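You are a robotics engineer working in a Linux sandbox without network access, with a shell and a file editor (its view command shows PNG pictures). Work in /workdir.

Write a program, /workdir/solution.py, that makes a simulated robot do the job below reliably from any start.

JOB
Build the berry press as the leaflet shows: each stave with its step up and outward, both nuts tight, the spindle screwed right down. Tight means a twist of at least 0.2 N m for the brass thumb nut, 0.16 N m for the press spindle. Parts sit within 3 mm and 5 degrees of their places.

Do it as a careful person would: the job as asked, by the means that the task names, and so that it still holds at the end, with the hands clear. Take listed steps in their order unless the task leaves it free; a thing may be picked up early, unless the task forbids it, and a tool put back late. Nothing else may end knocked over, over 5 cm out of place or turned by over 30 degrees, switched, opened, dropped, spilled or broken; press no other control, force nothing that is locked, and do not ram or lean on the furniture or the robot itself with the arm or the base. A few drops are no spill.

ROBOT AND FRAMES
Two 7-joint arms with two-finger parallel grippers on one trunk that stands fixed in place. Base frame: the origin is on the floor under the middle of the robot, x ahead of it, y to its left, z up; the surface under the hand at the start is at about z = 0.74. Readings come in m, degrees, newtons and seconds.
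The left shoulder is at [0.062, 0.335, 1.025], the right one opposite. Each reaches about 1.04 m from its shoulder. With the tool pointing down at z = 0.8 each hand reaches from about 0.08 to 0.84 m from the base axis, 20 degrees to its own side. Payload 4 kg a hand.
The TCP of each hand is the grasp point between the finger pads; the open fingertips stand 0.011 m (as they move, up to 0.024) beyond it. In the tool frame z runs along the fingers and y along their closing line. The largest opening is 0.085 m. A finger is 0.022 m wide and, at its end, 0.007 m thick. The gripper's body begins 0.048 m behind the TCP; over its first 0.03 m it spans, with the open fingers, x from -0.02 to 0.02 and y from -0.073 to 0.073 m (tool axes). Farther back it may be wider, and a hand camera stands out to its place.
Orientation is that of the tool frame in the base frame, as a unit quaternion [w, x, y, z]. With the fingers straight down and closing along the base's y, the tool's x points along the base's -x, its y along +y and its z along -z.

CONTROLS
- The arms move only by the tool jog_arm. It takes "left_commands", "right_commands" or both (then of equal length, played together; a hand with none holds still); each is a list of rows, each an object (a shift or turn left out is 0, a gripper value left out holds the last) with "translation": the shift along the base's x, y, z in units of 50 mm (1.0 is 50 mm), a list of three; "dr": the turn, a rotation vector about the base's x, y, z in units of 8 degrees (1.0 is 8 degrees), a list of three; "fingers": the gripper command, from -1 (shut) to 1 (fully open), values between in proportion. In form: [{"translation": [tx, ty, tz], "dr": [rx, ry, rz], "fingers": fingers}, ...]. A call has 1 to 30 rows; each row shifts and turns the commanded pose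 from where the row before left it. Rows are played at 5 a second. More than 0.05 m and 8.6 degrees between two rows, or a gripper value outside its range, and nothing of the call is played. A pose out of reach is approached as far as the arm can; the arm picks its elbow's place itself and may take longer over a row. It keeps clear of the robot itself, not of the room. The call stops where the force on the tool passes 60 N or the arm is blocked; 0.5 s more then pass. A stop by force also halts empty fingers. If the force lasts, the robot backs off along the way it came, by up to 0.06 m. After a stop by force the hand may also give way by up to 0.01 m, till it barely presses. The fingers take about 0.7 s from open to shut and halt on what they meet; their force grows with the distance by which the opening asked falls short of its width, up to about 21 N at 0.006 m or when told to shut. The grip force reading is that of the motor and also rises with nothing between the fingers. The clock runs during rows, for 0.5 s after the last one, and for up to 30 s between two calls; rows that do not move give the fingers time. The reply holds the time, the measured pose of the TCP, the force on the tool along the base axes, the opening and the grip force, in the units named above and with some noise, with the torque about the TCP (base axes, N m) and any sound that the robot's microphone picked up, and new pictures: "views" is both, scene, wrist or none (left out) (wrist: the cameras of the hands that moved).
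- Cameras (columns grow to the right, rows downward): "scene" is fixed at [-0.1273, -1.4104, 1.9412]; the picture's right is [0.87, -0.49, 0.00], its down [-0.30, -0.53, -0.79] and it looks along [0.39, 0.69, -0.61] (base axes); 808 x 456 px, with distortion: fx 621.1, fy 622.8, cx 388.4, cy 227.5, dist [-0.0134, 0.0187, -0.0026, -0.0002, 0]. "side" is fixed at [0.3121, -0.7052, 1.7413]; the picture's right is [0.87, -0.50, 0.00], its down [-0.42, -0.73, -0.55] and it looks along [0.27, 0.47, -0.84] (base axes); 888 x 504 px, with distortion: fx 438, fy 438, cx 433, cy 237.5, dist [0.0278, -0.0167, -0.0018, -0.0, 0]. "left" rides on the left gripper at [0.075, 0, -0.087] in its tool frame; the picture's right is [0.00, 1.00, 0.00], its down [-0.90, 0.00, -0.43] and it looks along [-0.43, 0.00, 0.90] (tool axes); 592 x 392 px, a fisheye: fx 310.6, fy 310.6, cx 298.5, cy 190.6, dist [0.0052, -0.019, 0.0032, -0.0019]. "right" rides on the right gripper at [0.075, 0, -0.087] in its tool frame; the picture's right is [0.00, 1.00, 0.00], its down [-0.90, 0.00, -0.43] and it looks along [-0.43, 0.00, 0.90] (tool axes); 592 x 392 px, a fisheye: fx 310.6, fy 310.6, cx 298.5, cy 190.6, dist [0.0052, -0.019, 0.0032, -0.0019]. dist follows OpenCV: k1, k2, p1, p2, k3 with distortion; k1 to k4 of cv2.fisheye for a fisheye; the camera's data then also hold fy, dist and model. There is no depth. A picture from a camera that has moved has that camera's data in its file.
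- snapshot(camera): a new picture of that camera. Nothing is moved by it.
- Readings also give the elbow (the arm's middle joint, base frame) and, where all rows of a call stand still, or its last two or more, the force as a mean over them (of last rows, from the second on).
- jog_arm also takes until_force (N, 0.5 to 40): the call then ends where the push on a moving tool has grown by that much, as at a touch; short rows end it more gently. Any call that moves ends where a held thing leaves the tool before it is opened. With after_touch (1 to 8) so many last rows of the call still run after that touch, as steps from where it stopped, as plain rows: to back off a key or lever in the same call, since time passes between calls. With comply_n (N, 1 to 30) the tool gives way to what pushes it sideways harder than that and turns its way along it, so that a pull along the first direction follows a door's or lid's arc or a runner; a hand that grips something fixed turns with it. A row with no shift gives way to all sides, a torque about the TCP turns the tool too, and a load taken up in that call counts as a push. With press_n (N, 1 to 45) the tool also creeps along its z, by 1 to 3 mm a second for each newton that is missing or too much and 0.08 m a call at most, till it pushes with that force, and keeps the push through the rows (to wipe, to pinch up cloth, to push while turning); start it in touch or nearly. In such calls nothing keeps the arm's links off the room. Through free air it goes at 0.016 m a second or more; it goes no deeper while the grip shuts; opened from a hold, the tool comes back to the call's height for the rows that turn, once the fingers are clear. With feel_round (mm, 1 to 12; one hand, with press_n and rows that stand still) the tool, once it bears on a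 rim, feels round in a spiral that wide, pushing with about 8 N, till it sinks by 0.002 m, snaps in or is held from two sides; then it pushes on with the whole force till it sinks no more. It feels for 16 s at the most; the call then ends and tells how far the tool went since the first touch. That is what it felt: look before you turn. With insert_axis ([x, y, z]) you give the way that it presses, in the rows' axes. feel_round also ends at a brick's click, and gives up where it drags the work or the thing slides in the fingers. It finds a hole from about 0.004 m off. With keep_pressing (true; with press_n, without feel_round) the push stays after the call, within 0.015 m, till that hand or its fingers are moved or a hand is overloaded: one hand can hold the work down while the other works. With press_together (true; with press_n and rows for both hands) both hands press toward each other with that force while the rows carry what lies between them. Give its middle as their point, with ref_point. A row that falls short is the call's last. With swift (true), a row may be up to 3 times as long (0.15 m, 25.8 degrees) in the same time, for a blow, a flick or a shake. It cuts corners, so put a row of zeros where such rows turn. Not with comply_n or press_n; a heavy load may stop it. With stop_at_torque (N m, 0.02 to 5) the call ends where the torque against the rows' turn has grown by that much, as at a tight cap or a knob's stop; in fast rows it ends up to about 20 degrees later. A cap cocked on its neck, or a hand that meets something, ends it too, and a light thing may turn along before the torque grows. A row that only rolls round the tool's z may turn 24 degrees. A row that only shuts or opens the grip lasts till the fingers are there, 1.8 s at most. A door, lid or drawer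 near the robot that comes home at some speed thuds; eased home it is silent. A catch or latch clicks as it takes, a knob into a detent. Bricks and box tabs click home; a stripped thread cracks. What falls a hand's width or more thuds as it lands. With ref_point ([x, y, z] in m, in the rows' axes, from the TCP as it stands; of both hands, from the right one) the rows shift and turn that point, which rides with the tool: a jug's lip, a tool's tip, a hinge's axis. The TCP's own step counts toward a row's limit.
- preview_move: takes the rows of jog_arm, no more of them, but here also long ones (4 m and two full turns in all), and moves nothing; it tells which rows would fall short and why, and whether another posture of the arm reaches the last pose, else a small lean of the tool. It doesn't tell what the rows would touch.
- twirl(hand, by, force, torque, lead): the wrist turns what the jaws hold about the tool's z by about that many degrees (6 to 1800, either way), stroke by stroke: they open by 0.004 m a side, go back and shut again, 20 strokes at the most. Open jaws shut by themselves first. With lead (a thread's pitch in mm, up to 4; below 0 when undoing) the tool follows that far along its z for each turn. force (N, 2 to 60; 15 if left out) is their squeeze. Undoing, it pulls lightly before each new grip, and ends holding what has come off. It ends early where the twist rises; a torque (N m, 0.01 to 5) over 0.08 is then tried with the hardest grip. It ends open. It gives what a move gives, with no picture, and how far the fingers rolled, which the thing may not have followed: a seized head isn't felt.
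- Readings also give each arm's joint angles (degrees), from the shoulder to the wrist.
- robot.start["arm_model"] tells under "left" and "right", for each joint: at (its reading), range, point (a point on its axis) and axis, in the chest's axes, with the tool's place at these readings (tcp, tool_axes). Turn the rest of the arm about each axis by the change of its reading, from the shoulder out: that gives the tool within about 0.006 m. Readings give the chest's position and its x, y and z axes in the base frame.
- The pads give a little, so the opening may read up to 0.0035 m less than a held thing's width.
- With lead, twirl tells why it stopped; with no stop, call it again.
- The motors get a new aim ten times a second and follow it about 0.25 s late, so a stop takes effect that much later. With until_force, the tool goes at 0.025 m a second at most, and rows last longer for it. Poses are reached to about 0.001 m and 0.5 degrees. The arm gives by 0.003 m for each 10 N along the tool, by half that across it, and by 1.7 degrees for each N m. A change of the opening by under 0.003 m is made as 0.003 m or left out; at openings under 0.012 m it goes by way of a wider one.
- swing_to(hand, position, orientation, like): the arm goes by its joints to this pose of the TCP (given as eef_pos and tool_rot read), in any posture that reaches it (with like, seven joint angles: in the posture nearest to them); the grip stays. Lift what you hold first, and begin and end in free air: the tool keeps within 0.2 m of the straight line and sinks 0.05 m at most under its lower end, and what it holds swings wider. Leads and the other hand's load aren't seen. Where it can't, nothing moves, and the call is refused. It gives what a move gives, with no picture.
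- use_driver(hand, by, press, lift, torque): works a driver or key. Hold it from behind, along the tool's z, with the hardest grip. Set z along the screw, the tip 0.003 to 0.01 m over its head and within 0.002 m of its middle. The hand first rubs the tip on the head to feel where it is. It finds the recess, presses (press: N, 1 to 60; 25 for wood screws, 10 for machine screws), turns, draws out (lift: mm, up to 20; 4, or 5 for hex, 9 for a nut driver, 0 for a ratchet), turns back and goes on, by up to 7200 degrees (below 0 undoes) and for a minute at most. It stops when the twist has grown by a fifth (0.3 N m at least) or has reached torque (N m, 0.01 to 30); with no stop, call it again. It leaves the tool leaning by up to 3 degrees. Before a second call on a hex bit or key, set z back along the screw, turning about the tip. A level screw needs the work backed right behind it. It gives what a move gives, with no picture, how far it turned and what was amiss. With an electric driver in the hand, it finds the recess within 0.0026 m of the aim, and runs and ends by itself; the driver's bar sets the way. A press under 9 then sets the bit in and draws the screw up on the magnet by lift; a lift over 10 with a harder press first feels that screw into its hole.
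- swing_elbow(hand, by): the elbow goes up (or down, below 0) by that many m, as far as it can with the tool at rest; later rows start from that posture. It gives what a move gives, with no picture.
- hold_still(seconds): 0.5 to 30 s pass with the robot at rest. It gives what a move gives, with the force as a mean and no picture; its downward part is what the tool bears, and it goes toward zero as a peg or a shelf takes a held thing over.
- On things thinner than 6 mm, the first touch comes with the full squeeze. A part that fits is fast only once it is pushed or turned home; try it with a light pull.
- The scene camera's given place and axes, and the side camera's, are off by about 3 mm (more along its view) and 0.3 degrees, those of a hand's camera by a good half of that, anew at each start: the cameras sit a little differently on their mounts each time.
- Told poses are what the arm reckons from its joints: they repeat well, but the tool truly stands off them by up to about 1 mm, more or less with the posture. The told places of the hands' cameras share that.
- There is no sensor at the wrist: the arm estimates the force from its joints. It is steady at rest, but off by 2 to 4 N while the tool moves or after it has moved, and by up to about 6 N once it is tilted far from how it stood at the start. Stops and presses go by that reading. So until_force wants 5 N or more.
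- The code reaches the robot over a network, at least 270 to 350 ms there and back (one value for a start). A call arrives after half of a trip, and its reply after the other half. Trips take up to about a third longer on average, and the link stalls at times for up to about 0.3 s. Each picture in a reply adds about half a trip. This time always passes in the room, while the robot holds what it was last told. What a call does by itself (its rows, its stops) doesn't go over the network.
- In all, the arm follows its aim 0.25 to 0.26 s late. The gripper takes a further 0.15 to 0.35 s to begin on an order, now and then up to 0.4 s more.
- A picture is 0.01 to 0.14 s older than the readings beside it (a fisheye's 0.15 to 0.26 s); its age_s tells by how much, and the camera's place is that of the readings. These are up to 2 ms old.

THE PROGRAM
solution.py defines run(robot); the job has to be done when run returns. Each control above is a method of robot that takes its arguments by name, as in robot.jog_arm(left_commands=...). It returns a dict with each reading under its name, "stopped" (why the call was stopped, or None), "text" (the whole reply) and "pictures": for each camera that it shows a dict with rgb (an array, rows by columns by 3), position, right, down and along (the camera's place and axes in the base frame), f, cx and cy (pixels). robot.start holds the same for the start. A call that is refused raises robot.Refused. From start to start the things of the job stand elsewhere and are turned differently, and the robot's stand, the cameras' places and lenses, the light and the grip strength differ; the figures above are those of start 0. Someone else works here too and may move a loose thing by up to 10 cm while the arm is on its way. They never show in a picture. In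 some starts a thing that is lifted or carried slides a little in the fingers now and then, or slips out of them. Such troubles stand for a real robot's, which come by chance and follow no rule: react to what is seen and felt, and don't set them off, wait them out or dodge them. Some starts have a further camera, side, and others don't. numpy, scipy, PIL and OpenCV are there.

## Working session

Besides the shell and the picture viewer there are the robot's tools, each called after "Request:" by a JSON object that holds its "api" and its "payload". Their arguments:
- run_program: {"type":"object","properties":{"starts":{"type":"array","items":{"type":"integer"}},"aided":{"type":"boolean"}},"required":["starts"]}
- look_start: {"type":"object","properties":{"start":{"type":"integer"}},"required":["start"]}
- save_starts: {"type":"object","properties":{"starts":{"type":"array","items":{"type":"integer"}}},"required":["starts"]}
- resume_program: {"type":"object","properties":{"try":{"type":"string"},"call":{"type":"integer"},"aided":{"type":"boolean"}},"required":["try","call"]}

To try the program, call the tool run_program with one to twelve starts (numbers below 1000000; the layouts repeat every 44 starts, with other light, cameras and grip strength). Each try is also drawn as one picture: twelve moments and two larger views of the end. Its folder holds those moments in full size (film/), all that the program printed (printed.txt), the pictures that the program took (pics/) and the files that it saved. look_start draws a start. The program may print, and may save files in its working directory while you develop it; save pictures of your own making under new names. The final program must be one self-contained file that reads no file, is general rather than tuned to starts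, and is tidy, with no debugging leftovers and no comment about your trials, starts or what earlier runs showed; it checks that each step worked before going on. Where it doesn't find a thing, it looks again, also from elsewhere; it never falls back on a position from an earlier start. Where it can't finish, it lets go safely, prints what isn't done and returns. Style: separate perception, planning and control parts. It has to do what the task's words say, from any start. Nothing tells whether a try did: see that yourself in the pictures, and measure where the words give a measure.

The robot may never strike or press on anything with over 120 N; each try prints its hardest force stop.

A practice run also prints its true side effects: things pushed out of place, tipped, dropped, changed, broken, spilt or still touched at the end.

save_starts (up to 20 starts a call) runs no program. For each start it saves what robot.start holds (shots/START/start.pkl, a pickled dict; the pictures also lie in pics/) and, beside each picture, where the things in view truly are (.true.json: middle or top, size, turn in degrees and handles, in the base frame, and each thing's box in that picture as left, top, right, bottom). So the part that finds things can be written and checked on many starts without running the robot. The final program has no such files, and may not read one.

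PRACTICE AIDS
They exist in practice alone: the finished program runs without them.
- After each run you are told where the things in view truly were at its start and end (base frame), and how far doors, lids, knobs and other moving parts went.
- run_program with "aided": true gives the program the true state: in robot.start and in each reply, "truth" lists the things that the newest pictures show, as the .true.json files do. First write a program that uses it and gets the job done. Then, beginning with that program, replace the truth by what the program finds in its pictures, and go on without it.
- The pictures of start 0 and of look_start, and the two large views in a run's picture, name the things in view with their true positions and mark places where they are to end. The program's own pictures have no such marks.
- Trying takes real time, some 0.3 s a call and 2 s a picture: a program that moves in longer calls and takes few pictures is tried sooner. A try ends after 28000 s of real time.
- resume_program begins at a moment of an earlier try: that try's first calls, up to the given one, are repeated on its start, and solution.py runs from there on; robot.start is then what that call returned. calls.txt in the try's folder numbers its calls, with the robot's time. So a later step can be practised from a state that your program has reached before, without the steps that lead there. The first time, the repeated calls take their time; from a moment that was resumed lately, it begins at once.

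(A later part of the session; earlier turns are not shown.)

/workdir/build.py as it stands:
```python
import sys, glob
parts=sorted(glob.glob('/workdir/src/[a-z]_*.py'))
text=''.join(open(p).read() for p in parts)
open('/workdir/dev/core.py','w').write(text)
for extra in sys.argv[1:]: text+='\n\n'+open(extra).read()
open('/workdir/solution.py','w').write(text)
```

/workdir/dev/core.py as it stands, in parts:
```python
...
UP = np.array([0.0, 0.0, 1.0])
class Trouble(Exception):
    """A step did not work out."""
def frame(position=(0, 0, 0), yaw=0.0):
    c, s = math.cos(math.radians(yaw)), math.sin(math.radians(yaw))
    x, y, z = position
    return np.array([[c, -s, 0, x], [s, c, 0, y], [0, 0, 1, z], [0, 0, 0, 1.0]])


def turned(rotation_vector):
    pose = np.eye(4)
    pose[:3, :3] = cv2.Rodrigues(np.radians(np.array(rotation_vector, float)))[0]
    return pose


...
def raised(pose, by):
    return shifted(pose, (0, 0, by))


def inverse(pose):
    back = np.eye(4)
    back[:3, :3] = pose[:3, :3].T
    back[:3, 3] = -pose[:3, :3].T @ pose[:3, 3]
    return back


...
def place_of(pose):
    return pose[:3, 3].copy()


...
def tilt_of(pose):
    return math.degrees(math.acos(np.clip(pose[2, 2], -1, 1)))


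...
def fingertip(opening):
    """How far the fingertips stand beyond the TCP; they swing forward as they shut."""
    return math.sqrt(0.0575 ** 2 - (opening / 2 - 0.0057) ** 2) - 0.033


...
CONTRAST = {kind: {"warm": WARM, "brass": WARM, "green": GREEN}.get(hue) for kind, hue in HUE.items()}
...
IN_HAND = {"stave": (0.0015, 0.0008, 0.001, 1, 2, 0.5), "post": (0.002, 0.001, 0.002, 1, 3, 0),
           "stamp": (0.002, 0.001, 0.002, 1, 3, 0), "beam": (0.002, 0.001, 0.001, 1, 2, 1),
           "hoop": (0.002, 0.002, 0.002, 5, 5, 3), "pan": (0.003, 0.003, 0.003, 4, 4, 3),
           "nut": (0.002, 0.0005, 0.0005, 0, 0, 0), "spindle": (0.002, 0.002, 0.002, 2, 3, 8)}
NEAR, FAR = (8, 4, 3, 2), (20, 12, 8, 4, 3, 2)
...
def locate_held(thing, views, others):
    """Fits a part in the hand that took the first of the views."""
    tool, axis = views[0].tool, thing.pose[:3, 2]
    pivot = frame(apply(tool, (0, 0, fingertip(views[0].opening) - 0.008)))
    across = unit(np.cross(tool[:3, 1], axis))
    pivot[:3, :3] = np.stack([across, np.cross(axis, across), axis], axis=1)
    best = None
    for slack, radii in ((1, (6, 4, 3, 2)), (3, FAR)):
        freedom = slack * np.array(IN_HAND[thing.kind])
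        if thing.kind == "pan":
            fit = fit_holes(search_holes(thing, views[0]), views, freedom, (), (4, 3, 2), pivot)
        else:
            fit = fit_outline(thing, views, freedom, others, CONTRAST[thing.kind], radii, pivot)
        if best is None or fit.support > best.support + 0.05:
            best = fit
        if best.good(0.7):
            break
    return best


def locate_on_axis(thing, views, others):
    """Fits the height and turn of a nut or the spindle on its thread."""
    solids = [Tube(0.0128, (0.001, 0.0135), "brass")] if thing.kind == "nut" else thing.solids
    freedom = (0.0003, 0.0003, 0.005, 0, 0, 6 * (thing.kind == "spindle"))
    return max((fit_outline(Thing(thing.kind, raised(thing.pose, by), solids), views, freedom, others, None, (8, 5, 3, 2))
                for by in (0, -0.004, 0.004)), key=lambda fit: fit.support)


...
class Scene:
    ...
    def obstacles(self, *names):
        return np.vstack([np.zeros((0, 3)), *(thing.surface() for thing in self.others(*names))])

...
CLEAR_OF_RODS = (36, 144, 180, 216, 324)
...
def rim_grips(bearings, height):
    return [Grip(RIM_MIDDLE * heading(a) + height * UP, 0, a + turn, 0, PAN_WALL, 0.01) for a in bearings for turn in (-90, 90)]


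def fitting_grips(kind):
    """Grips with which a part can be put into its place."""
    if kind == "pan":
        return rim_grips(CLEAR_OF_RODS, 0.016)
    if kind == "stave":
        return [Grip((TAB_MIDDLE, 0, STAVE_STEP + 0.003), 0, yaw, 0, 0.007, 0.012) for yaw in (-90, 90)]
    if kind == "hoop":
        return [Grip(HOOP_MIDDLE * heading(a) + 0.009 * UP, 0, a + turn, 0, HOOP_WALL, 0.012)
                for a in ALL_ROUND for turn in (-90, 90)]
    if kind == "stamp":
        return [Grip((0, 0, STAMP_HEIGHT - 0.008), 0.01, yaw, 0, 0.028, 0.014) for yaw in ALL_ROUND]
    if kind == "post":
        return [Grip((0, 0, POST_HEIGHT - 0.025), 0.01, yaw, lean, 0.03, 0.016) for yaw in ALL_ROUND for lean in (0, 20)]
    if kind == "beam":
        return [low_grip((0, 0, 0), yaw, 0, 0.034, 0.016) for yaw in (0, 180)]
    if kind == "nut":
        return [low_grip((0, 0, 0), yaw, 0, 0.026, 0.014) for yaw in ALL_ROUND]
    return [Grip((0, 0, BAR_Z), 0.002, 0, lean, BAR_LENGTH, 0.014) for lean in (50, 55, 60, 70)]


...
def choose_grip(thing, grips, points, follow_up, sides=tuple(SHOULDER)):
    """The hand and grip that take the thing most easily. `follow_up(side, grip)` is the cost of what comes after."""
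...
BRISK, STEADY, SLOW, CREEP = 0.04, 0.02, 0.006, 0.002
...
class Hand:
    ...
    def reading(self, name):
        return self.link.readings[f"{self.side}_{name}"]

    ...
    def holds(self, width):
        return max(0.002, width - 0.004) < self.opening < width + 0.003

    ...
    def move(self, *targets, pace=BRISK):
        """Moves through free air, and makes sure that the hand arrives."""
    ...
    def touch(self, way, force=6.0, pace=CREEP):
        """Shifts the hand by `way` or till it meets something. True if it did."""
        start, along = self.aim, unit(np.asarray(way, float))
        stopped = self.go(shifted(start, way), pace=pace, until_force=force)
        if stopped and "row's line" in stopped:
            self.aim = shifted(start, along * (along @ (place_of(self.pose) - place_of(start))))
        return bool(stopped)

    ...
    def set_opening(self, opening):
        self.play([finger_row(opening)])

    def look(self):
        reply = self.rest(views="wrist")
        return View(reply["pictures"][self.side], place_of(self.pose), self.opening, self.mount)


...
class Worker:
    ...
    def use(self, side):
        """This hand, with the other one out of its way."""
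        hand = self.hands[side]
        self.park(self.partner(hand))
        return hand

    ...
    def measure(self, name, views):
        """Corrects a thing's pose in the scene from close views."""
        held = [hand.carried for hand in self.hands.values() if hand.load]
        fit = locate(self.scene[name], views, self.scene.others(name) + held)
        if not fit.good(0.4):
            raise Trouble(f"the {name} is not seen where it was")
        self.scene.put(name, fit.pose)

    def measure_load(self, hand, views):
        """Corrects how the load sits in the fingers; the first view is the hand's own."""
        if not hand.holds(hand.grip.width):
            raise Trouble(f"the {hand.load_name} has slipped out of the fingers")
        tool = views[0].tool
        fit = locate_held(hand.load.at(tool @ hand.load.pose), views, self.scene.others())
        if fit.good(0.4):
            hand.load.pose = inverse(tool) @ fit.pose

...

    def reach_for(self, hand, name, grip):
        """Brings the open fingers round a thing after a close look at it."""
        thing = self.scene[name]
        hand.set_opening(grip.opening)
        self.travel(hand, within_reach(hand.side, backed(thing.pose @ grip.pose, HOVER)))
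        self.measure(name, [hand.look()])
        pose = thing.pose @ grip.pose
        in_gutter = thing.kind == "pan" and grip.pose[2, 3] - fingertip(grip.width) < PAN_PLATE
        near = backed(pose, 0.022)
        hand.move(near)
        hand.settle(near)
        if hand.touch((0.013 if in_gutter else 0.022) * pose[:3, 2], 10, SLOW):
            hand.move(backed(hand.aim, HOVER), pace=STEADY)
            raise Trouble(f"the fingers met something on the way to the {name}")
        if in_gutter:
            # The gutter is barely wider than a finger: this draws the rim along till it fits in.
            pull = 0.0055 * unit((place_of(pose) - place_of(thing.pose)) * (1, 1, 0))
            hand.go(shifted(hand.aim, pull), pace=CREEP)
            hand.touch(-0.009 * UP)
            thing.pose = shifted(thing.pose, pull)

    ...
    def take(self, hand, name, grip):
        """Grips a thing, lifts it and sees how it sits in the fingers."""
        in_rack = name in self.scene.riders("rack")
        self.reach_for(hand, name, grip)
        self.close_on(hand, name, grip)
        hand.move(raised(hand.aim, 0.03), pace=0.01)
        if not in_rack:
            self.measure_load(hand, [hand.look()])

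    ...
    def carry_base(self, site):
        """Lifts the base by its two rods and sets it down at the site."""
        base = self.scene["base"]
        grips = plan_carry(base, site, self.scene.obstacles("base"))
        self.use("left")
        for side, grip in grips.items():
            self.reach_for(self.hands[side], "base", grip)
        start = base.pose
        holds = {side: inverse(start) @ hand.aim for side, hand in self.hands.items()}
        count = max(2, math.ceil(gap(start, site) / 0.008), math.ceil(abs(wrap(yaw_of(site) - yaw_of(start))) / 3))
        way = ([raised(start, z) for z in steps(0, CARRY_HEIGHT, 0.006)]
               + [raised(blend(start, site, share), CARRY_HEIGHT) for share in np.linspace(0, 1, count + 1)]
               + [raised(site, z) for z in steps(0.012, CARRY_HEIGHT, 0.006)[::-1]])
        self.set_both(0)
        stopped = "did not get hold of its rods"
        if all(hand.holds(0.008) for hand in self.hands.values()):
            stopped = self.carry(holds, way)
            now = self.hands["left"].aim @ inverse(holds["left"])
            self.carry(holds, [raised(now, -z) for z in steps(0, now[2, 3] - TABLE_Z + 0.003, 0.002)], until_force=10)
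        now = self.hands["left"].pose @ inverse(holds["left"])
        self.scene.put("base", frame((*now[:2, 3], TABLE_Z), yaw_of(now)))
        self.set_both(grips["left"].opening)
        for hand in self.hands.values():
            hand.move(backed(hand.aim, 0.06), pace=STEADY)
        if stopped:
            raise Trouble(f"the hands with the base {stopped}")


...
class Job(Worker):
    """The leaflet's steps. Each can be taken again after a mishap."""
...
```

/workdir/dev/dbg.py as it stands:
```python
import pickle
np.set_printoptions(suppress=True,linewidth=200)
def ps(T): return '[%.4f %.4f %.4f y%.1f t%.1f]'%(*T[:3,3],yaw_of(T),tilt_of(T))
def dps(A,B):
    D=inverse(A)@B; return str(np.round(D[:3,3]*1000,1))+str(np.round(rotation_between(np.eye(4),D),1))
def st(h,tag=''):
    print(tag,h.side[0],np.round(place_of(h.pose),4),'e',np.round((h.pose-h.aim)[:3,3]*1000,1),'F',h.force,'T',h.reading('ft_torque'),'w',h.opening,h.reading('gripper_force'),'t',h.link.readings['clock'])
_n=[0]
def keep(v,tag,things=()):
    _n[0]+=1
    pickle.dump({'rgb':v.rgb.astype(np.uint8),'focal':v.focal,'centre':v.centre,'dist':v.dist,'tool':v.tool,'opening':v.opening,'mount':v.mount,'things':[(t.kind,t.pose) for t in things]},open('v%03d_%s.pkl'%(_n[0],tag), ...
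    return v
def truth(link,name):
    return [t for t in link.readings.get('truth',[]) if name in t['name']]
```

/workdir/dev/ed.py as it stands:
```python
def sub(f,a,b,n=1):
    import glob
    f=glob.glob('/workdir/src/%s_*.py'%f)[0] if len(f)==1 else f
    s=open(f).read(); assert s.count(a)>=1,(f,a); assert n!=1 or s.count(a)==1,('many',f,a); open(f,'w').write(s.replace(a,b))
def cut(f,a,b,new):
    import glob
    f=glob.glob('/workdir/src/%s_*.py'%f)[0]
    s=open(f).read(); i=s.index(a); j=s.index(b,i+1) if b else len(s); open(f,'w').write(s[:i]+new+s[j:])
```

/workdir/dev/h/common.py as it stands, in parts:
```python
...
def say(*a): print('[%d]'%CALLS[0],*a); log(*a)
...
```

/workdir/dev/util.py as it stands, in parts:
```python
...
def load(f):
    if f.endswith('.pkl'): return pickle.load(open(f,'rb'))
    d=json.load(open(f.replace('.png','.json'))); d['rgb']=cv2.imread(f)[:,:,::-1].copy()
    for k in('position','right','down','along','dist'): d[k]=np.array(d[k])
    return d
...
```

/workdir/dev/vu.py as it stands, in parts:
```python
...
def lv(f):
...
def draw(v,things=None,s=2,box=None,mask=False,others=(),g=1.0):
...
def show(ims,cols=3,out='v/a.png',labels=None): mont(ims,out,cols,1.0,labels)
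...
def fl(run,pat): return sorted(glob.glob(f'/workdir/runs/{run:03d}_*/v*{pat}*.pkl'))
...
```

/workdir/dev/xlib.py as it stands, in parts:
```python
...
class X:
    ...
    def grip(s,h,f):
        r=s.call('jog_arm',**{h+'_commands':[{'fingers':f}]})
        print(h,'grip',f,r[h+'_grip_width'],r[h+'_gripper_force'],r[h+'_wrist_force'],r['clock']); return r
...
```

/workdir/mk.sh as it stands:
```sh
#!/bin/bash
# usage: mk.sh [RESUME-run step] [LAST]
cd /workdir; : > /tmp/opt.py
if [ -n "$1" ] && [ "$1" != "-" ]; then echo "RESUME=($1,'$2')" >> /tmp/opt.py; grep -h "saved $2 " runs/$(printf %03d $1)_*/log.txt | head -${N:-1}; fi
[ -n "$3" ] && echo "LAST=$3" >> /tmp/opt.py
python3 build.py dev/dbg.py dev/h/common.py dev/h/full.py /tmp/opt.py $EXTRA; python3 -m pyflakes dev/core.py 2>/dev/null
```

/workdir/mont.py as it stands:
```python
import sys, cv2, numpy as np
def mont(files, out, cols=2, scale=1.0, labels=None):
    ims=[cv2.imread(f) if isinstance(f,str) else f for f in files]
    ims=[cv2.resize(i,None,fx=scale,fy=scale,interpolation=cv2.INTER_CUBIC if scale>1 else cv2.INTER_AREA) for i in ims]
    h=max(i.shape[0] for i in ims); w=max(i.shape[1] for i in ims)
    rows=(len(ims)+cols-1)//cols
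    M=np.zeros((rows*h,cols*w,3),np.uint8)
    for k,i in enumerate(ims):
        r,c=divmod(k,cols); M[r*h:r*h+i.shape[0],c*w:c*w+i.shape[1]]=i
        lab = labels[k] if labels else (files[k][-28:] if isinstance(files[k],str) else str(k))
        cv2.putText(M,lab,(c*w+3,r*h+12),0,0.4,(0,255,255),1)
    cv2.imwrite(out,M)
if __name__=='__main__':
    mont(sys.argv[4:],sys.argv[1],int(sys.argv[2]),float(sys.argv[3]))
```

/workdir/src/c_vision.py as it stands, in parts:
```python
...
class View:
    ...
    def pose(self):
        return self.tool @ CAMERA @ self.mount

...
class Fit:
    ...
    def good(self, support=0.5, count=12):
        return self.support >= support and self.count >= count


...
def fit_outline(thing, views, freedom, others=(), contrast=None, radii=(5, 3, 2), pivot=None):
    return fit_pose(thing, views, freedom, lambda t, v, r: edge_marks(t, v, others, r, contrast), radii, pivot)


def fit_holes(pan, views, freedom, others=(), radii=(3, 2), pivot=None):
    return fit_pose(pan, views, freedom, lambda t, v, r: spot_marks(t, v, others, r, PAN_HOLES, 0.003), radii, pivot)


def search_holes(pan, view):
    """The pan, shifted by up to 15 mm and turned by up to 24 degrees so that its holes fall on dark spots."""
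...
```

```bash
cd /workdir; cat runs/041_start0/log.txt | cut -c1-220 | head -90
```

```text
[0] == step 0 finding the parts
[28] survey base[0.6946 -0.1054 0.7400 y179.3 t0.0] leaflet[0.8585 -0.1220 0.7400 y2.9 t0.0] rack[0.6297 -0.3641 0.7400 y-179.9 t0.0] pan[0.6289 0.1516 0.7400 y-171.1 t0.0] beam[0.5591 -0.0769 0.7400 y95.5 t0.0] hoop[0.8
[37] mount [ 0.1 -2.2 -4.6][ 0.1  0.  -0. ] [0.6308 0.1519 0.7400 y-176.9 t0.0]
[37] saved 0 clock 118.6 real 71
[37] == step 1 placing the base
[42] locate base 2 [-0.1 -2.8  0. ][0.  0.  0.4] 0.69 1116 <measure
[45] locate beam 1 [1.7 1.1 0. ][0.  0.  0.3] 0.91 373 <measure
[49] touch [  0.   0. -22.] False went -22.5 [0.5579 -0.0756 0.7660 y-84.3 t180.0] [0.2 1.4 2.2]
[49] grip beam left [0.5599 -0.0762 0.7659 y-84.2 t180.0] lean0
[50] opening 0.0338
[52] locate_held beam 1 [-0.2  0.3 -0.7][-0.1  0.7 -0. ] 0.94 188 <measure_load
[54] locate_held beam 1 [ 0.1  0.1 -0.3][-0.  -0.6 -0. ] 0.98 188 <measure_load
[56] touch [ -0.  -0. -25.] True went -16.6 [0.5771 0.3607 0.7389 y149.8 t0.3] [ 0.9 -0.1 -0.9]
[61] locate stamp 1 [-1.2 -1.6  0. ][ 0.   0.  -1.4] 0.66 186 <measure
[67] touch [  0.   0. -22.] False went -22.2 [0.4641 0.0915 0.8185 y-28.8 t179.6] [0.4 1.  2.7]
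[67] grip stamp left [0.4653 0.0920 0.8189 y-29.1 t180.0] lean0
[68] opening 0.0277
[70] locate_held stamp 1 [-0.  -0.6 -0.2][0.5 1.3 0. ] 0.89 156 <measure_load
[72] locate_held stamp 1 [ 0.1 -0.1  0.4][0.2 0.3 0. ] 0.97 155 <measure_load
[74] touch [ -0.  -0. -25.] True went -14.2 [0.5355 0.5272 0.7406 y60.3 t0.1] [1.8 0.6 1.9]
[80] locate post 1 [0.8 1.9 0. ][ 0.   0.  -3.5] 0.80 214 <measure
[83] touch [  0.   0. -22.] False went -22.2 [0.4638 -0.0458 0.8440 y26.8 t179.8] [ 0.   0.2 -0.5]
[83] grip post 2 right [0.4634 -0.0466 0.8438 y26.5 t180.0] lean0
[84] opening 0.0296
[86] locate_held post 1 [-1.2 -1.8 -2.9][ 0.3  0.2 -0. ] 0.69 178 <measure_load
[88] locate_held post 1 [-0.5 -0.3 -1.3][ 0.2 -0.3 -0. ] 0.81 175 <measure_load
[90] touch [ -0.  -0. -25.] True went -19.8 [0.4325 -0.3122 0.7357 y-29.9 t0.4] [-0.1 -1.4 -0.8]
[96] locate base 1 [0.3 0.3 0. ][0.  0.  0.1] 0.65 629 <measure
[102] touch [  4.9  -2.9 -21.3] False went -21.3 [0.6949 -0.0029 0.9117 y-30.1 t164.9] [-0.2  2.   1.8]
[105] locate base 1 [-1.1  1.2  0. ][ 0.   0.  -0.2] 0.40 635 <measure
[111] touch [  5.    2.8 -21.3] False went -21.6 [0.6947 -0.2036 0.9122 y29.8 t164.8] [ 0.3 -0.9  1.1]
[118] saved 1 clock 283.5 real 145
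[118] == step 2 the pan
[124] locate base 2 [-0.2 -2.3  0. ][0.  0.  0.7] 0.65 1088 <measure
[127] locate pan 1 [0.4 0.1 0. ][0. 0. 0.] 1.00 72 <measure
[129] touch [  0.   0. -13.] False went -12.7 [0.6796 0.1919 0.7905 y-50.6 t179.8] [0.1 0.2 2.4]
[131] touch [-0. -0. -9.] False went -9.4 [0.6838 0.1948 0.7806 y-50.6 t179.8] [-0.4 -0.1  3.4]
[131] grip pan left [0.6843 0.1956 0.7804 y-50.9 t180.0] lean0
[132] opening 0.0023
[134] locate_held pan 1 [12.6 -7.  -1.4][ 1.2  1.5 23.9] 0.17 60 <measure_load
[136] locate_held pan 1 [-3.  12.7 -1.3][1.9 2.9 1. ] 0.17 72 <measure_load
[136] locate base 1 [ 0.8 -0.2  0. ][0. 0. 0.] 0.59 382 <line_up
[142] touch [ -0.  -0. -13.] True went -1.8 [0.4700 -0.0196 0.7821 y-179.7 t0.3] [-2.1  4.3 -4. ]
[145] locate_held pan 1 [-2. 12.  0.][1.2 0.3 0.5] 0.15 72 <measure_load
[145] locate base 1 [ 1.2 -0.1  0. ][0.  0.  0.2] 0.61 380 <line_up
[151] touch [ -0.  -0. -13.] True went 0.2 [0.4699 -0.0194 0.7833 y-179.6 t0.4] [-4.2  1.3  0.1]
[158] touch [ -0.  -0. -13.] True went 0.6 [0.4704 -0.0194 0.7837 y179.8 t0.6] [-2.8  3.7 -1.7]
[165] touch [ -0.  -0. -13.] True went -0.9 [0.4690 -0.0193 0.7825 y-179.7 t0.4] [-1.3  1.5 -1.3]
[169] touch [ -0.  -0. -13.] False went -11.6 [0.4696 -0.0189 0.7725 y180.0 t0.5] [1.9 3.8 2.5]
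[170] touch [ -0.   -0.  -10.5] True went 0.1 [0.4692 -0.0189 0.7727 y180.0 t0.5] [ 0.8  2.3 -0.6]
[170] TROUBLE the pan does not go all the way down < persist go fit_pan insert bottom_out
[171] STOP jog_arm stopped in row 6 (left hand): the held thing left the tool; the commanded pose is now the measured one
[171] TROUBLE the left hand stopped in row 6 (left hand): the held thing left the tool; the commanded pose is now the measured one < recover withdraw park travel move
[195] survey  MISSING ['pan']
[199] TROUBLE the pan has slipped out of the fingers < persist recover put_away set_down measure_load
[224] survey pan[0.5708 0.0325 0.7400 y-97.9 t0.0] MISSING []
[224] == step 2 the pan
[231] locate base 2 [0.  0.1 0. ][ 0.   0.  -0.1] 0.61 1066 <measure
[234] locate pan 1 [12.8  8.9  0. ][  0.    0.  -12.8] 0.08 72 <measure
[234] TROUBLE the pan is not seen where it was < insert obtain take reach_for measure
[259] survey  MISSING []
[259] == step 2 the pan
[266] locate base 2 [-0.2  0.   0. ][0. 0. 0.] 0.60 1063 <measure
[269] locate pan 1 [-13.2  -3.1   0. ][ 0.   0.  -7.6] 0.11 64 <measure
[269] TROUBLE the pan is not seen where it was < insert obtain take reach_for measure
[294] survey  MISSING []
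[294] == step 2 the pan
[300] locate base 2 [0.1 0.1 0. ][0. 0. 0.] 0.59 1066 <measure
[303] locate pan 1 [-13.7  -2.    0. ][ 0.   0.  -5.6] 0.09 64 <measure
[303] TROUBLE the pan is not seen where it was < insert obtain take reach_for measure
[303] TROUBLE it failed 5 times < _run_module_as_main _run_code <module> run persist
```

```bash
cd /workdir/dev; cat > t.py <<'E'
from vu import *
ims=[]
for n in (126,133,135):
    v=lv(fl(41,'%03d'%n)[0]); ims.append(draw(v,[t for t in v.things if t.kind=='pan'],s=1.5,mask=True))
v=lv(fl(11,'held')[0]); ims.append(draw(v,s=1.5)); print(v.opening)
show(ims,2)
E
python3 t.py; cat ../runs/011_start5/printed.txt | cut -c1-200
```

```text
None
at l [0.6217 0.2908 0.7887] e [-0.4 -0.2 -0.3] F [-0.4  1.2 -0.2] T [-0.04, -0.26, 0.01] w 0.0143 0.2 t 118.9
None
out l [0.6272 0.2905 0.7893] e [-0.4 -0.   0.3] F [-0.5  0.8 -1.5] T [-0.07, -0.31, 0.05] w 0.0143 0.1 t 120.3
stopped in row 8 (left hand): the force on the tool changed by as much as was asked; the commanded pose now lies on the row's line, as far along as the tool got
down l [0.6277 0.2907 0.7802] e [0. 0. 0.] F [-0.4  2.6 -0.5] T [-0.17, -0.16, 0.09] w 0.0143 0.2 t 122.8
grip l [0.6276 0.2906 0.7801] e [-0.1 -0.1 -0.1] F [ 0.1  2.4 -1.3] T [-0.21, -0.05, 0.03] w 0.0043 40.6 t 127.3
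[0.5629 0.2956 0.7400 y175.2 t0.0] 1.0 68
None
up l [0.6279 0.2904 0.822 ] e [ 0.3 -0.1 -0. ] F [ 0.5  1.2 -4.7] T [-0.04, -0.34, -0.28] w 0.0043 40.6 t 132.3
[0.5639 0.2954 0.7802 y175.2 t1.4] 1.0 68 [-0.4 -0.1 -1.2][-0.1  1.   0. ]
[([0.51, 0.037, 0.836], -81.0, 0), ([0.549, 0.297, 0.795], -95.0, 2)]Traceback (most recent call last):
  File "/workdir/dev/t.py", line 4, in <module>
    v=lv(fl(41,'%03d'%n)[0]); ims.append(draw(v,[t for t in v.things if t.kind=='pan'],s=1.5,mask=True))
         ~~~~~~~~~~~~~~~^^^
IndexError: list index out of range
```

View /workdir/v/a.png

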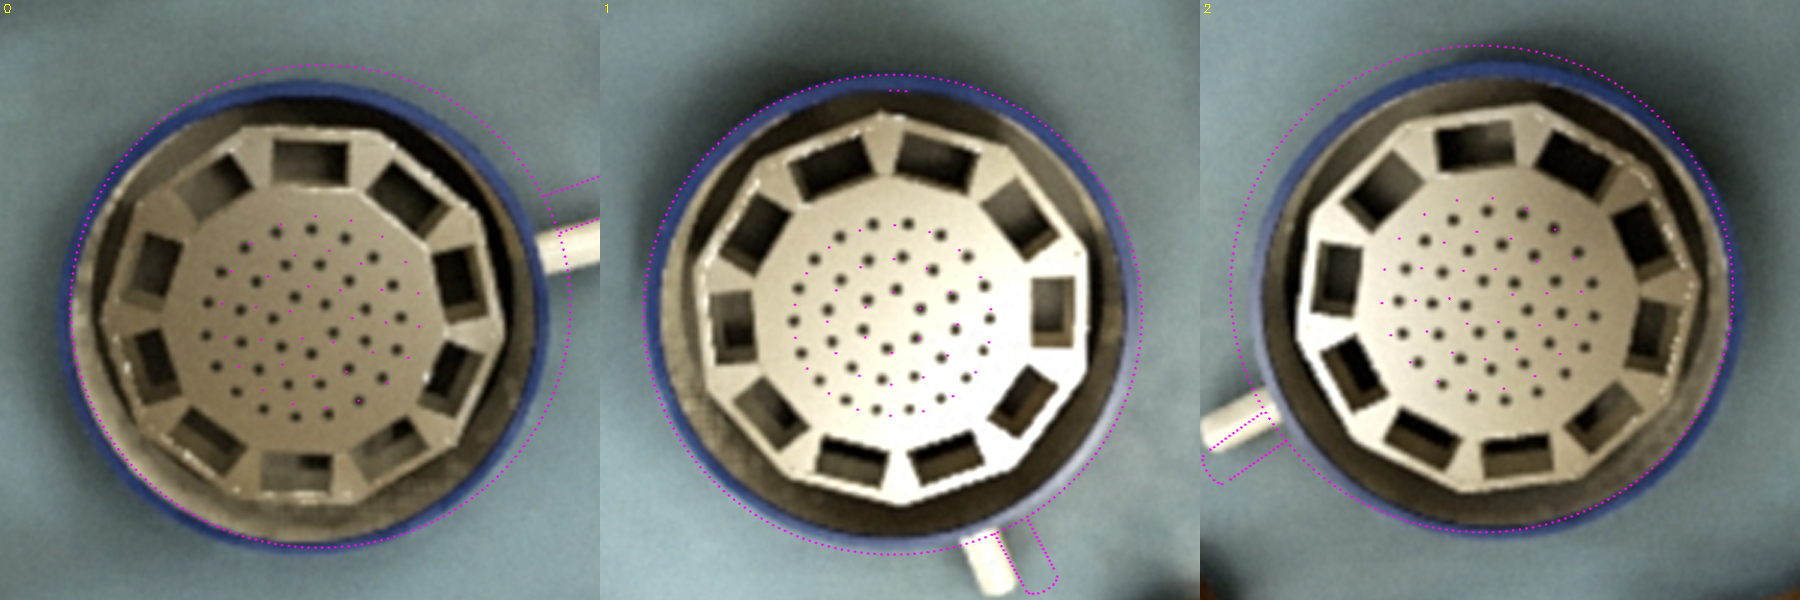

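```bash
cd /workdir/dev; cat >> vu.py <<'E'
def at(run,n,s=''): return lv(glob.glob(f'/workdir/runs/{run:03d}_start{s or "*"}/v{n:03d}_*.pkl')[0])
def thing(v,kind,near=None):
    ts=[t for t in v.things if t.kind==kind]; return min(ts,key=lambda t:np.linalg.norm(place_of(t.pose)-(place_of(v.tool) if near is None else near)))
def rest(v,t): return [o for o in v.things if o is not t]
E
cat > t.py <<'E'
from vu import *
ims=[]
for n in (127,134,136):
    v=at(41,n); ims.append(draw(v,[t for t in v.things if t.kind=='pan'],s=1.3,mask=True))
v=lv(fl(11,'held')[0]); ims.append(draw(v,s=1.3)); print(v.opening)
show(ims,2)
E
python3 t.py
```

```text
0.0043
```

View /workdir/v/a.png

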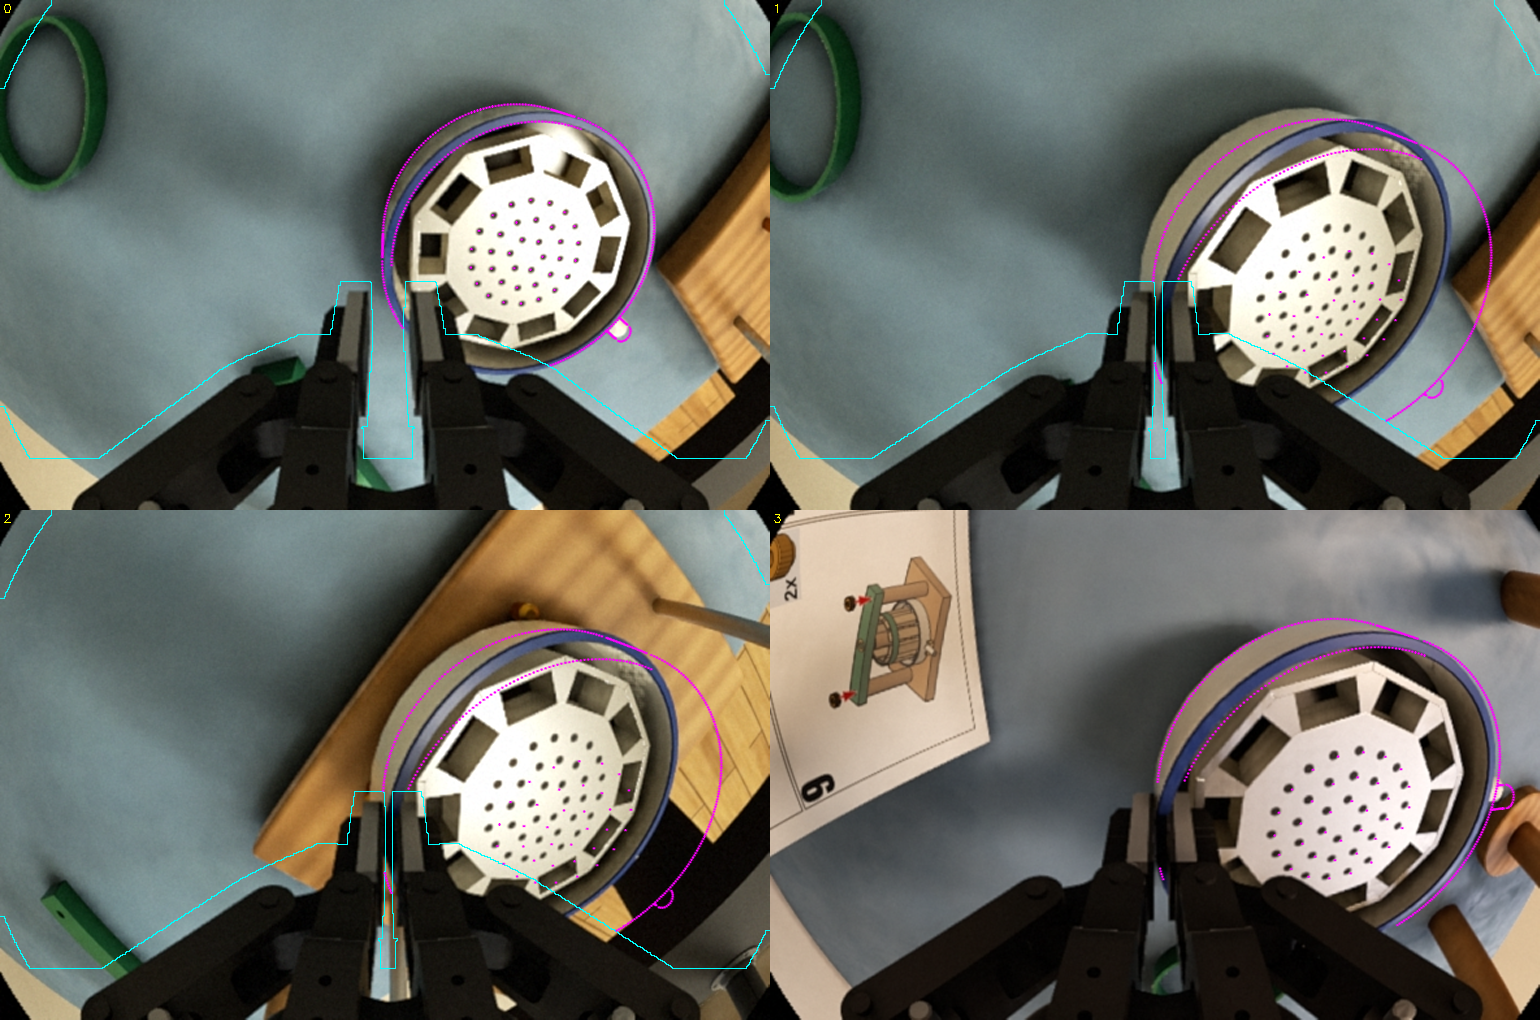

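```bash
cd /workdir; cat > dev/h/r1.py <<'E'
def wide(pan,v):
    piv=v.tool@frame((0,0,0.018)); best=None
    for a in range(-24,25,4):
        f=fit_holes(search_holes(pan.at(piv@turned((a,0,0))@inverse(piv)@pan.pose),v),[v],(0.003,0.003,0.003,4,4,3),(),(4,3,2),piv)
        if best is None or f.support>best.support: best=f
    return best
def run(robot):
    job=Job(robot); L=job.hands['left']; S=job.scene
    job.use('left')
    for b,depth in ((216,0.004),(180,0.016),(180,0.004),(216,0.012)):
        pan=S['pan']; g=choose_grip(pan,rim_grips([b],0.016),S.obstacles('pan'),lambda s,g:0,['left'])[1]
        job.reach_for(L,'pan',g)
        r=L.touch(-(0.016-depth+0.0001)*UP); z=L.pose[2,3]-0.74-fingertip(0.014)
        L.set_opening(0); o=L.opening; L.rest(3)
        held=inverse(L.pose)@pan.pose; o2=L.opening
        L.move(raised(L.aim,0.04),pace=0.01); v=L.look(); f=wide(pan.at(v.tool@held),v)
        say(b,depth,r,'tip %.4f'%z,o,o2,L.opening,L.reading('gripper_force'),'tilt %.1f'%tilt_of(f.pose),f.support)
        L.move(raised(L.aim,-0.04),pace=SLOW); L.set_opening(0.013); L.move(raised(L.aim,0.05),pace=0.01)
E
EXTRA=dev/h/r1.py ./mk.sh 41 1
```

```text
[118] saved 1 clock 283.5 real 145
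```

Request:
{"api": "resume_program", "payload": {"try": "041_start0", "call": 118}}

```text
start 0: the program crashed; ended at 393 s after 64 calls; force stops 0; side effects: bp pan is still touched; picture: runs/042_start0/film.png
truly, at the start (base frame, m): press base middle [0.694, -0.103, 0.836], turned -90.0 degrees; juice pan middle [0.614, 0.151, 0.755], turned -87.0 degrees; basket stave middle [0.602, -0.279, 0.792], turned -90.0 degrees; basket stave middle [0.602, -0.321, 0.792], turned -90.0 degrees; basket stave middle [0.602, -0.363, 0.792], turned -90.0 degrees; basket stave middle [0.602, -0.405, 0.792], turned -90.0 degrees; basket stave middle [0.602, -0.447, 0.792], turned -90.0 degrees; basket stave middle [0.654, -0.279, 0.792], turned -90.0 degrees; basket stave middle [0.654, -0.321, 0.792], turned -90.0 degrees; basket stave middle [0.654, -0.363, 0.792], turned -90.0 degrees; basket stave middle [0.654, -0.405, 0.792], turned -90.0 degrees; basket stave middle [0.654, -0.447, 0.792], turned -90.0 degrees; green hoop middle [0.887, 0.249, 0.748], turned -174.0 degrees; press stamp middle [0.466, 0.092, 0.788], turned 159.0 degrees; press post middle [0.462, -0.045, 0.802], turned -164.0 degrees; press post middle [0.452, 0.262, 0.802], turned 46.0 degrees
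truly, at the end (base frame, m): press base middle [0.47, -0.019, 0.836], turned -90.0 degrees; juice pan middle [0.628, 0.15, 0.755], turned -83.0 degrees; basket stave middle [0.602, -0.279, 0.792], turned -90.0 degrees; basket stave middle [0.602, -0.321, 0.792], turned -90.0 degrees; basket stave middle [0.602, -0.363, 0.792], turned -90.0 degrees; basket stave middle [0.602, -0.405, 0.792], turned -90.0 degrees; basket stave middle [0.602, -0.447, 0.792], turned -90.0 degrees; basket stave middle [0.654, -0.279, 0.792], turned -90.0 degrees; basket stave middle [0.654, -0.321, 0.792], turned -90.0 degrees; basket stave middle [0.654, -0.363, 0.792], turned -90.0 degrees; basket stave middle [0.654, -0.405, 0.792], turned -90.0 degrees; basket stave middle [0.654, -0.447, 0.792], turned -90.0 degrees; green hoop middle [0.887, 0.249, 0.748], turned -174.0 degrees; press stamp middle [0.535, 0.527, 0.788], turned -141.0 degrees; press post middle [0.433, -0.31, 0.802], turned 169.0 degrees; press post middle [0.452, 0.262, 0.802], turned 46.0 degrees
[131] 216 0.004 True tip 0.0157 0.0023 0.0023 0.0049 18.8 tilt 12.1 1.0
[146] 180 0.016 False tip 0.0158 0.0046 0.0046 0.0053 19.7 tilt 4.2 1.0
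[161] 180 0.004 True tip 0.0159 0.0046 0.0046 0.0053 19.7 tilt 4.6 1.0
[180] 216 0.012 False tip 0.0157 0.0027 0.0027 0.0049 18.9 tilt 11.4 1.0
Traceback (most recent call last):
  File "solution.py", line 2257, in run
    L.move(raised(L.aim,-0.04),pace=SLOW); L.set_opening(0.013); L.move(raised(L.aim,0.05),pace=0.01)
    ~~~~~~^^^^^^^^^^^^^^^^^^^^^^^^^^^^^^^
  File "solution.py", line 1482, in move
    raise Trouble(f"the {self.side} hand falls short of its aim")
<run_path>.Trouble: the left hand falls short of its aim
```

```bash
cd /workdir/dev; python3 - <<'E'
from vu import *
print([(f[-10:],lv(f).opening) for f in fl(41,'')[28:36]])
from ed import *
cut('d','    best = None\n    for slack','def locate_on_axis','''    freedom = np.array(IN_HAND[thing.kind])
    if thing.kind == "pan":
        fit = fit_holes(thing, views, freedom, (), (4, 3, 2), pivot)
        drooping = (thing.at(pivot @ turned((angle, 0, 0)) @ inverse(pivot) @ thing.pose) for angle in range(-20, 21, 5))
        return fit if fit.good(0.8) else max((fit_holes(search_holes(pan, views[0]), views, freedom, (), (4, 3, 2), pivot)
                                              for pan in drooping), key=lambda fit: fit.support)
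    fit = fit_outline(thing, views, freedom, others, CONTRAST[thing.kind], (6, 4, 3, 2), pivot)
    if not fit.good(0.7):
        slid = fit_outline(thing, views, 3 * freedom, others, CONTRAST[thing.kind], FAR, pivot)
        fit = slid if slid.support > fit.support + 0.1 else fit
    return fit


''')
sub('e','rim_grips(CLEAR_OF_RODS, 0.016)','rim_grips([180], 0.016)')
sub('f','max(0.002, width - 0.004)','max(0.0012, width - 0.004)')
sub('g','''        if fit.good(0.4):
            hand.load.pose''','''        if fit.count >= 12 and fit.support < 0.25:
            raise Trouble(f"the {hand.load_name} is not seen in the fingers")
        if fit.good(0.4):
            hand.load.pose''')
sub('g','hand.move(raised(hand.aim, 0.03), pace=0.01)\n        if not in_rack','hand.move(raised(hand.aim, 0.045 if name == "pan" else 0.03), pace=0.01)\n        if not in_rack')
sub('g','''    def reach_for(self, hand, name, grip):
        """Brings the open fingers round a thing after a close look at it."""''','''    def reach_for(self, hand, name, grip, look=True):
        """Brings the open fingers round a thing, as a rule after a close look at it."""''')
sub('g','''        self.measure(name, [hand.look()])
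        pose = thing.pose @ grip.pose''','''        if look:
            self.measure(name, [hand.look()])
        pose = thing.pose @ grip.pose''')
sub('g','self.reach_for(self.hands[side], "base", grip)','self.reach_for(self.hands[side], "base", grip, look=side == "left")')
E
cd ..; ./mk.sh 41 1
```

```text
[('v127_l.pkl', 0.0137), ('v134_l.pkl', 0.0046), ('v136_l.pkl', 0.0046), ('v145_l.pkl', 0.0034), ('v175_l.pkl', 0.0), ('v177_l.pkl', 0.0), ('v179_l.pkl', 0.0), ('v181_l.pkl', 0.0)]
[118] saved 1 clock 283.5 real 145
```

Request:
{"api": "resume_program", "payload": {"try": "041_start0", "call": 118}}

```text
start 0: the program ran to its end; ended at 558 s after 119 calls; force stops 0; side effects: bp pan on the floor; picture: runs/043_start0/film.png
truly, at the start (base frame, m): press base middle [0.694, -0.103, 0.836], turned -90.0 degrees; juice pan middle [0.614, 0.151, 0.755], turned -87.0 degrees; basket stave middle [0.602, -0.279, 0.792], turned -90.0 degrees; basket stave middle [0.602, -0.321, 0.792], turned -90.0 degrees; basket stave middle [0.602, -0.363, 0.792], turned -90.0 degrees; basket stave middle [0.602, -0.405, 0.792], turned -90.0 degrees; basket stave middle [0.602, -0.447, 0.792], turned -90.0 degrees; basket stave middle [0.654, -0.279, 0.792], turned -90.0 degrees; basket stave middle [0.654, -0.321, 0.792], turned -90.0 degrees; basket stave middle [0.654, -0.363, 0.792], turned -90.0 degrees; basket stave middle [0.654, -0.405, 0.792], turned -90.0 degrees; basket stave middle [0.654, -0.447, 0.792], turned -90.0 degrees; green hoop middle [0.887, 0.249, 0.748], turned -174.0 degrees; press stamp middle [0.466, 0.092, 0.788], turned 159.0 degrees; press post middle [0.462, -0.045, 0.802], turned -164.0 degrees; press post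 middle [0.452, 0.262, 0.802], turned 46.0 degrees
truly, at the end (base frame, m): press base middle [0.47, -0.019, 0.836], turned -90.0 degrees; juice pan middle [0.272, 0.472, 0.015], turned 44.0 degrees; basket stave middle [0.602, -0.279, 0.792], turned -90.0 degrees; basket stave middle [0.602, -0.321, 0.792], turned -90.0 degrees; basket stave middle [0.602, -0.363, 0.792], turned -90.0 degrees; basket stave middle [0.602, -0.405, 0.792], turned -90.0 degrees; basket stave middle [0.602, -0.447, 0.792], turned -90.0 degrees; basket stave middle [0.654, -0.279, 0.792], turned -90.0 degrees; basket stave middle [0.654, -0.321, 0.792], turned -90.0 degrees; basket stave middle [0.654, -0.363, 0.792], turned -90.0 degrees; basket stave middle [0.654, -0.405, 0.792], turned -90.0 degrees; basket stave middle [0.654, -0.447, 0.792], turned -90.0 degrees; green hoop middle [0.887, 0.249, 0.748], turned -174.0 degrees; press stamp middle [0.535, 0.527, 0.788], turned -141.0 degrees; press post middle [0.433, -0.31, 0.802], turned 169.0 degrees; press post middle [0.452, 0.262, 0.802], turned 46.0 degrees
Trouble: the pan has slipped out of the fingers.
Trouble: the pan has not been found.
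Trouble: the pan has not been found.
Trouble: the pan has not been found.
Trouble: the pan has not been found.
Giving up, as it failed 5 times. Not done: the pan, centring the pan, the stave in slot 4, the stave in slot 5, the stave in slot 6, the stave in slot 7, the stave in slot 8, the stave in slot 9, the stave in slot 10, the stave in slot 1, the stave in slot 2, the stave in slot 3, the hoop, the stamp, post 1, post 2, the beam, starting nut 1, tightening nut 1, starting nut 2, tightening nut 2, starting the spindle, screwing the spindle down.
```

```bash
cd /workdir; cat runs/043_start0/log.txt | cut -c1-220 | head -16; cd dev; cat > t.py <<'E'
from vu import *
ims=[]
for f in fl(43,'')[2:6]:
    v=lv(f); print(f,v.opening); ims.append(draw(v,[t for t in v.things if t.kind=='pan'],s=1))
show(ims,2)
E
python3 t.py; sed -n '1,30p' ../runs/043_start0/calls.txt | tail -22 | tr '\n' ';'
```

```text
[118] == step 2 the pan
[124] locate base 2 [ 0.  -2.2  0. ][0.  0.  0.7] 0.66 1090 <measure
[127] locate pan 1 [ 0.3 -0.1  0. ][0. 0. 0.] 1.00 72 <measure
[130] touch [  0.   0. -13.] False went -13.4 [0.6951 0.1551 0.7905 y-86.8 t179.6] [2.1 1.2 2.1]
[132] touch [-0. -0. -9.] False went -9.5 [0.7008 0.1553 0.7815 y-86.8 t179.6] [ 0.4 -0.8  4.1]
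[132] grip pan left [0.7007 0.1563 0.7804 y-86.9 t180.0] lean0
[133] opening 0.0046
[135] TROUBLE the pan has slipped out of the fingers < fit_pan insert obtain take measure_load
[137] SOUND ['heard: thud, thud']
[159] survey  MISSING ['pan']
[159] == step 2 the pan
[159] TROUBLE the pan has not been found < go fit_pan insert obtain __getitem__
[185] survey  MISSING ['pan']
[185] == step 2 the pan
[185] TROUBLE the pan has not been found < go fit_pan insert obtain __getitem__
[211] survey  MISSING ['pan']
/workdir/runs/043_start0/v127_l.pkl 0.0137
/workdir/runs/043_start0/v135_l.pkl 0.0072
/workdir/runs/043_start0/v139_l.pkl 0.0851
/workdir/runs/043_start0/v141_l.pkl 0.0851
9 30.9 s jog_arm;10 33.5 s jog_arm;11 34.8 s jog_arm;12 37.2 s jog_arm;13 38.5 s jog_arm;14 40.7 s jog_arm;15 42.0 s jog_arm;16 45.1 s jog_arm;17 48.7 s swing_to;18 49.8 s jog_arm;19 52.6 s jog_arm;20 54.0 s jog_arm;21 57.6 s jog_arm;22 59.6 s jog_arm;23 62.3 s jog_arm;24 63.5 s jog_arm;25 65.9 s jog_arm;26 67.2 s jog_arm;27 69.6 s jog_arm;28 70.9 s jog_arm;29 98.6 s jog_arm;30 102.1 s swing_to;
```

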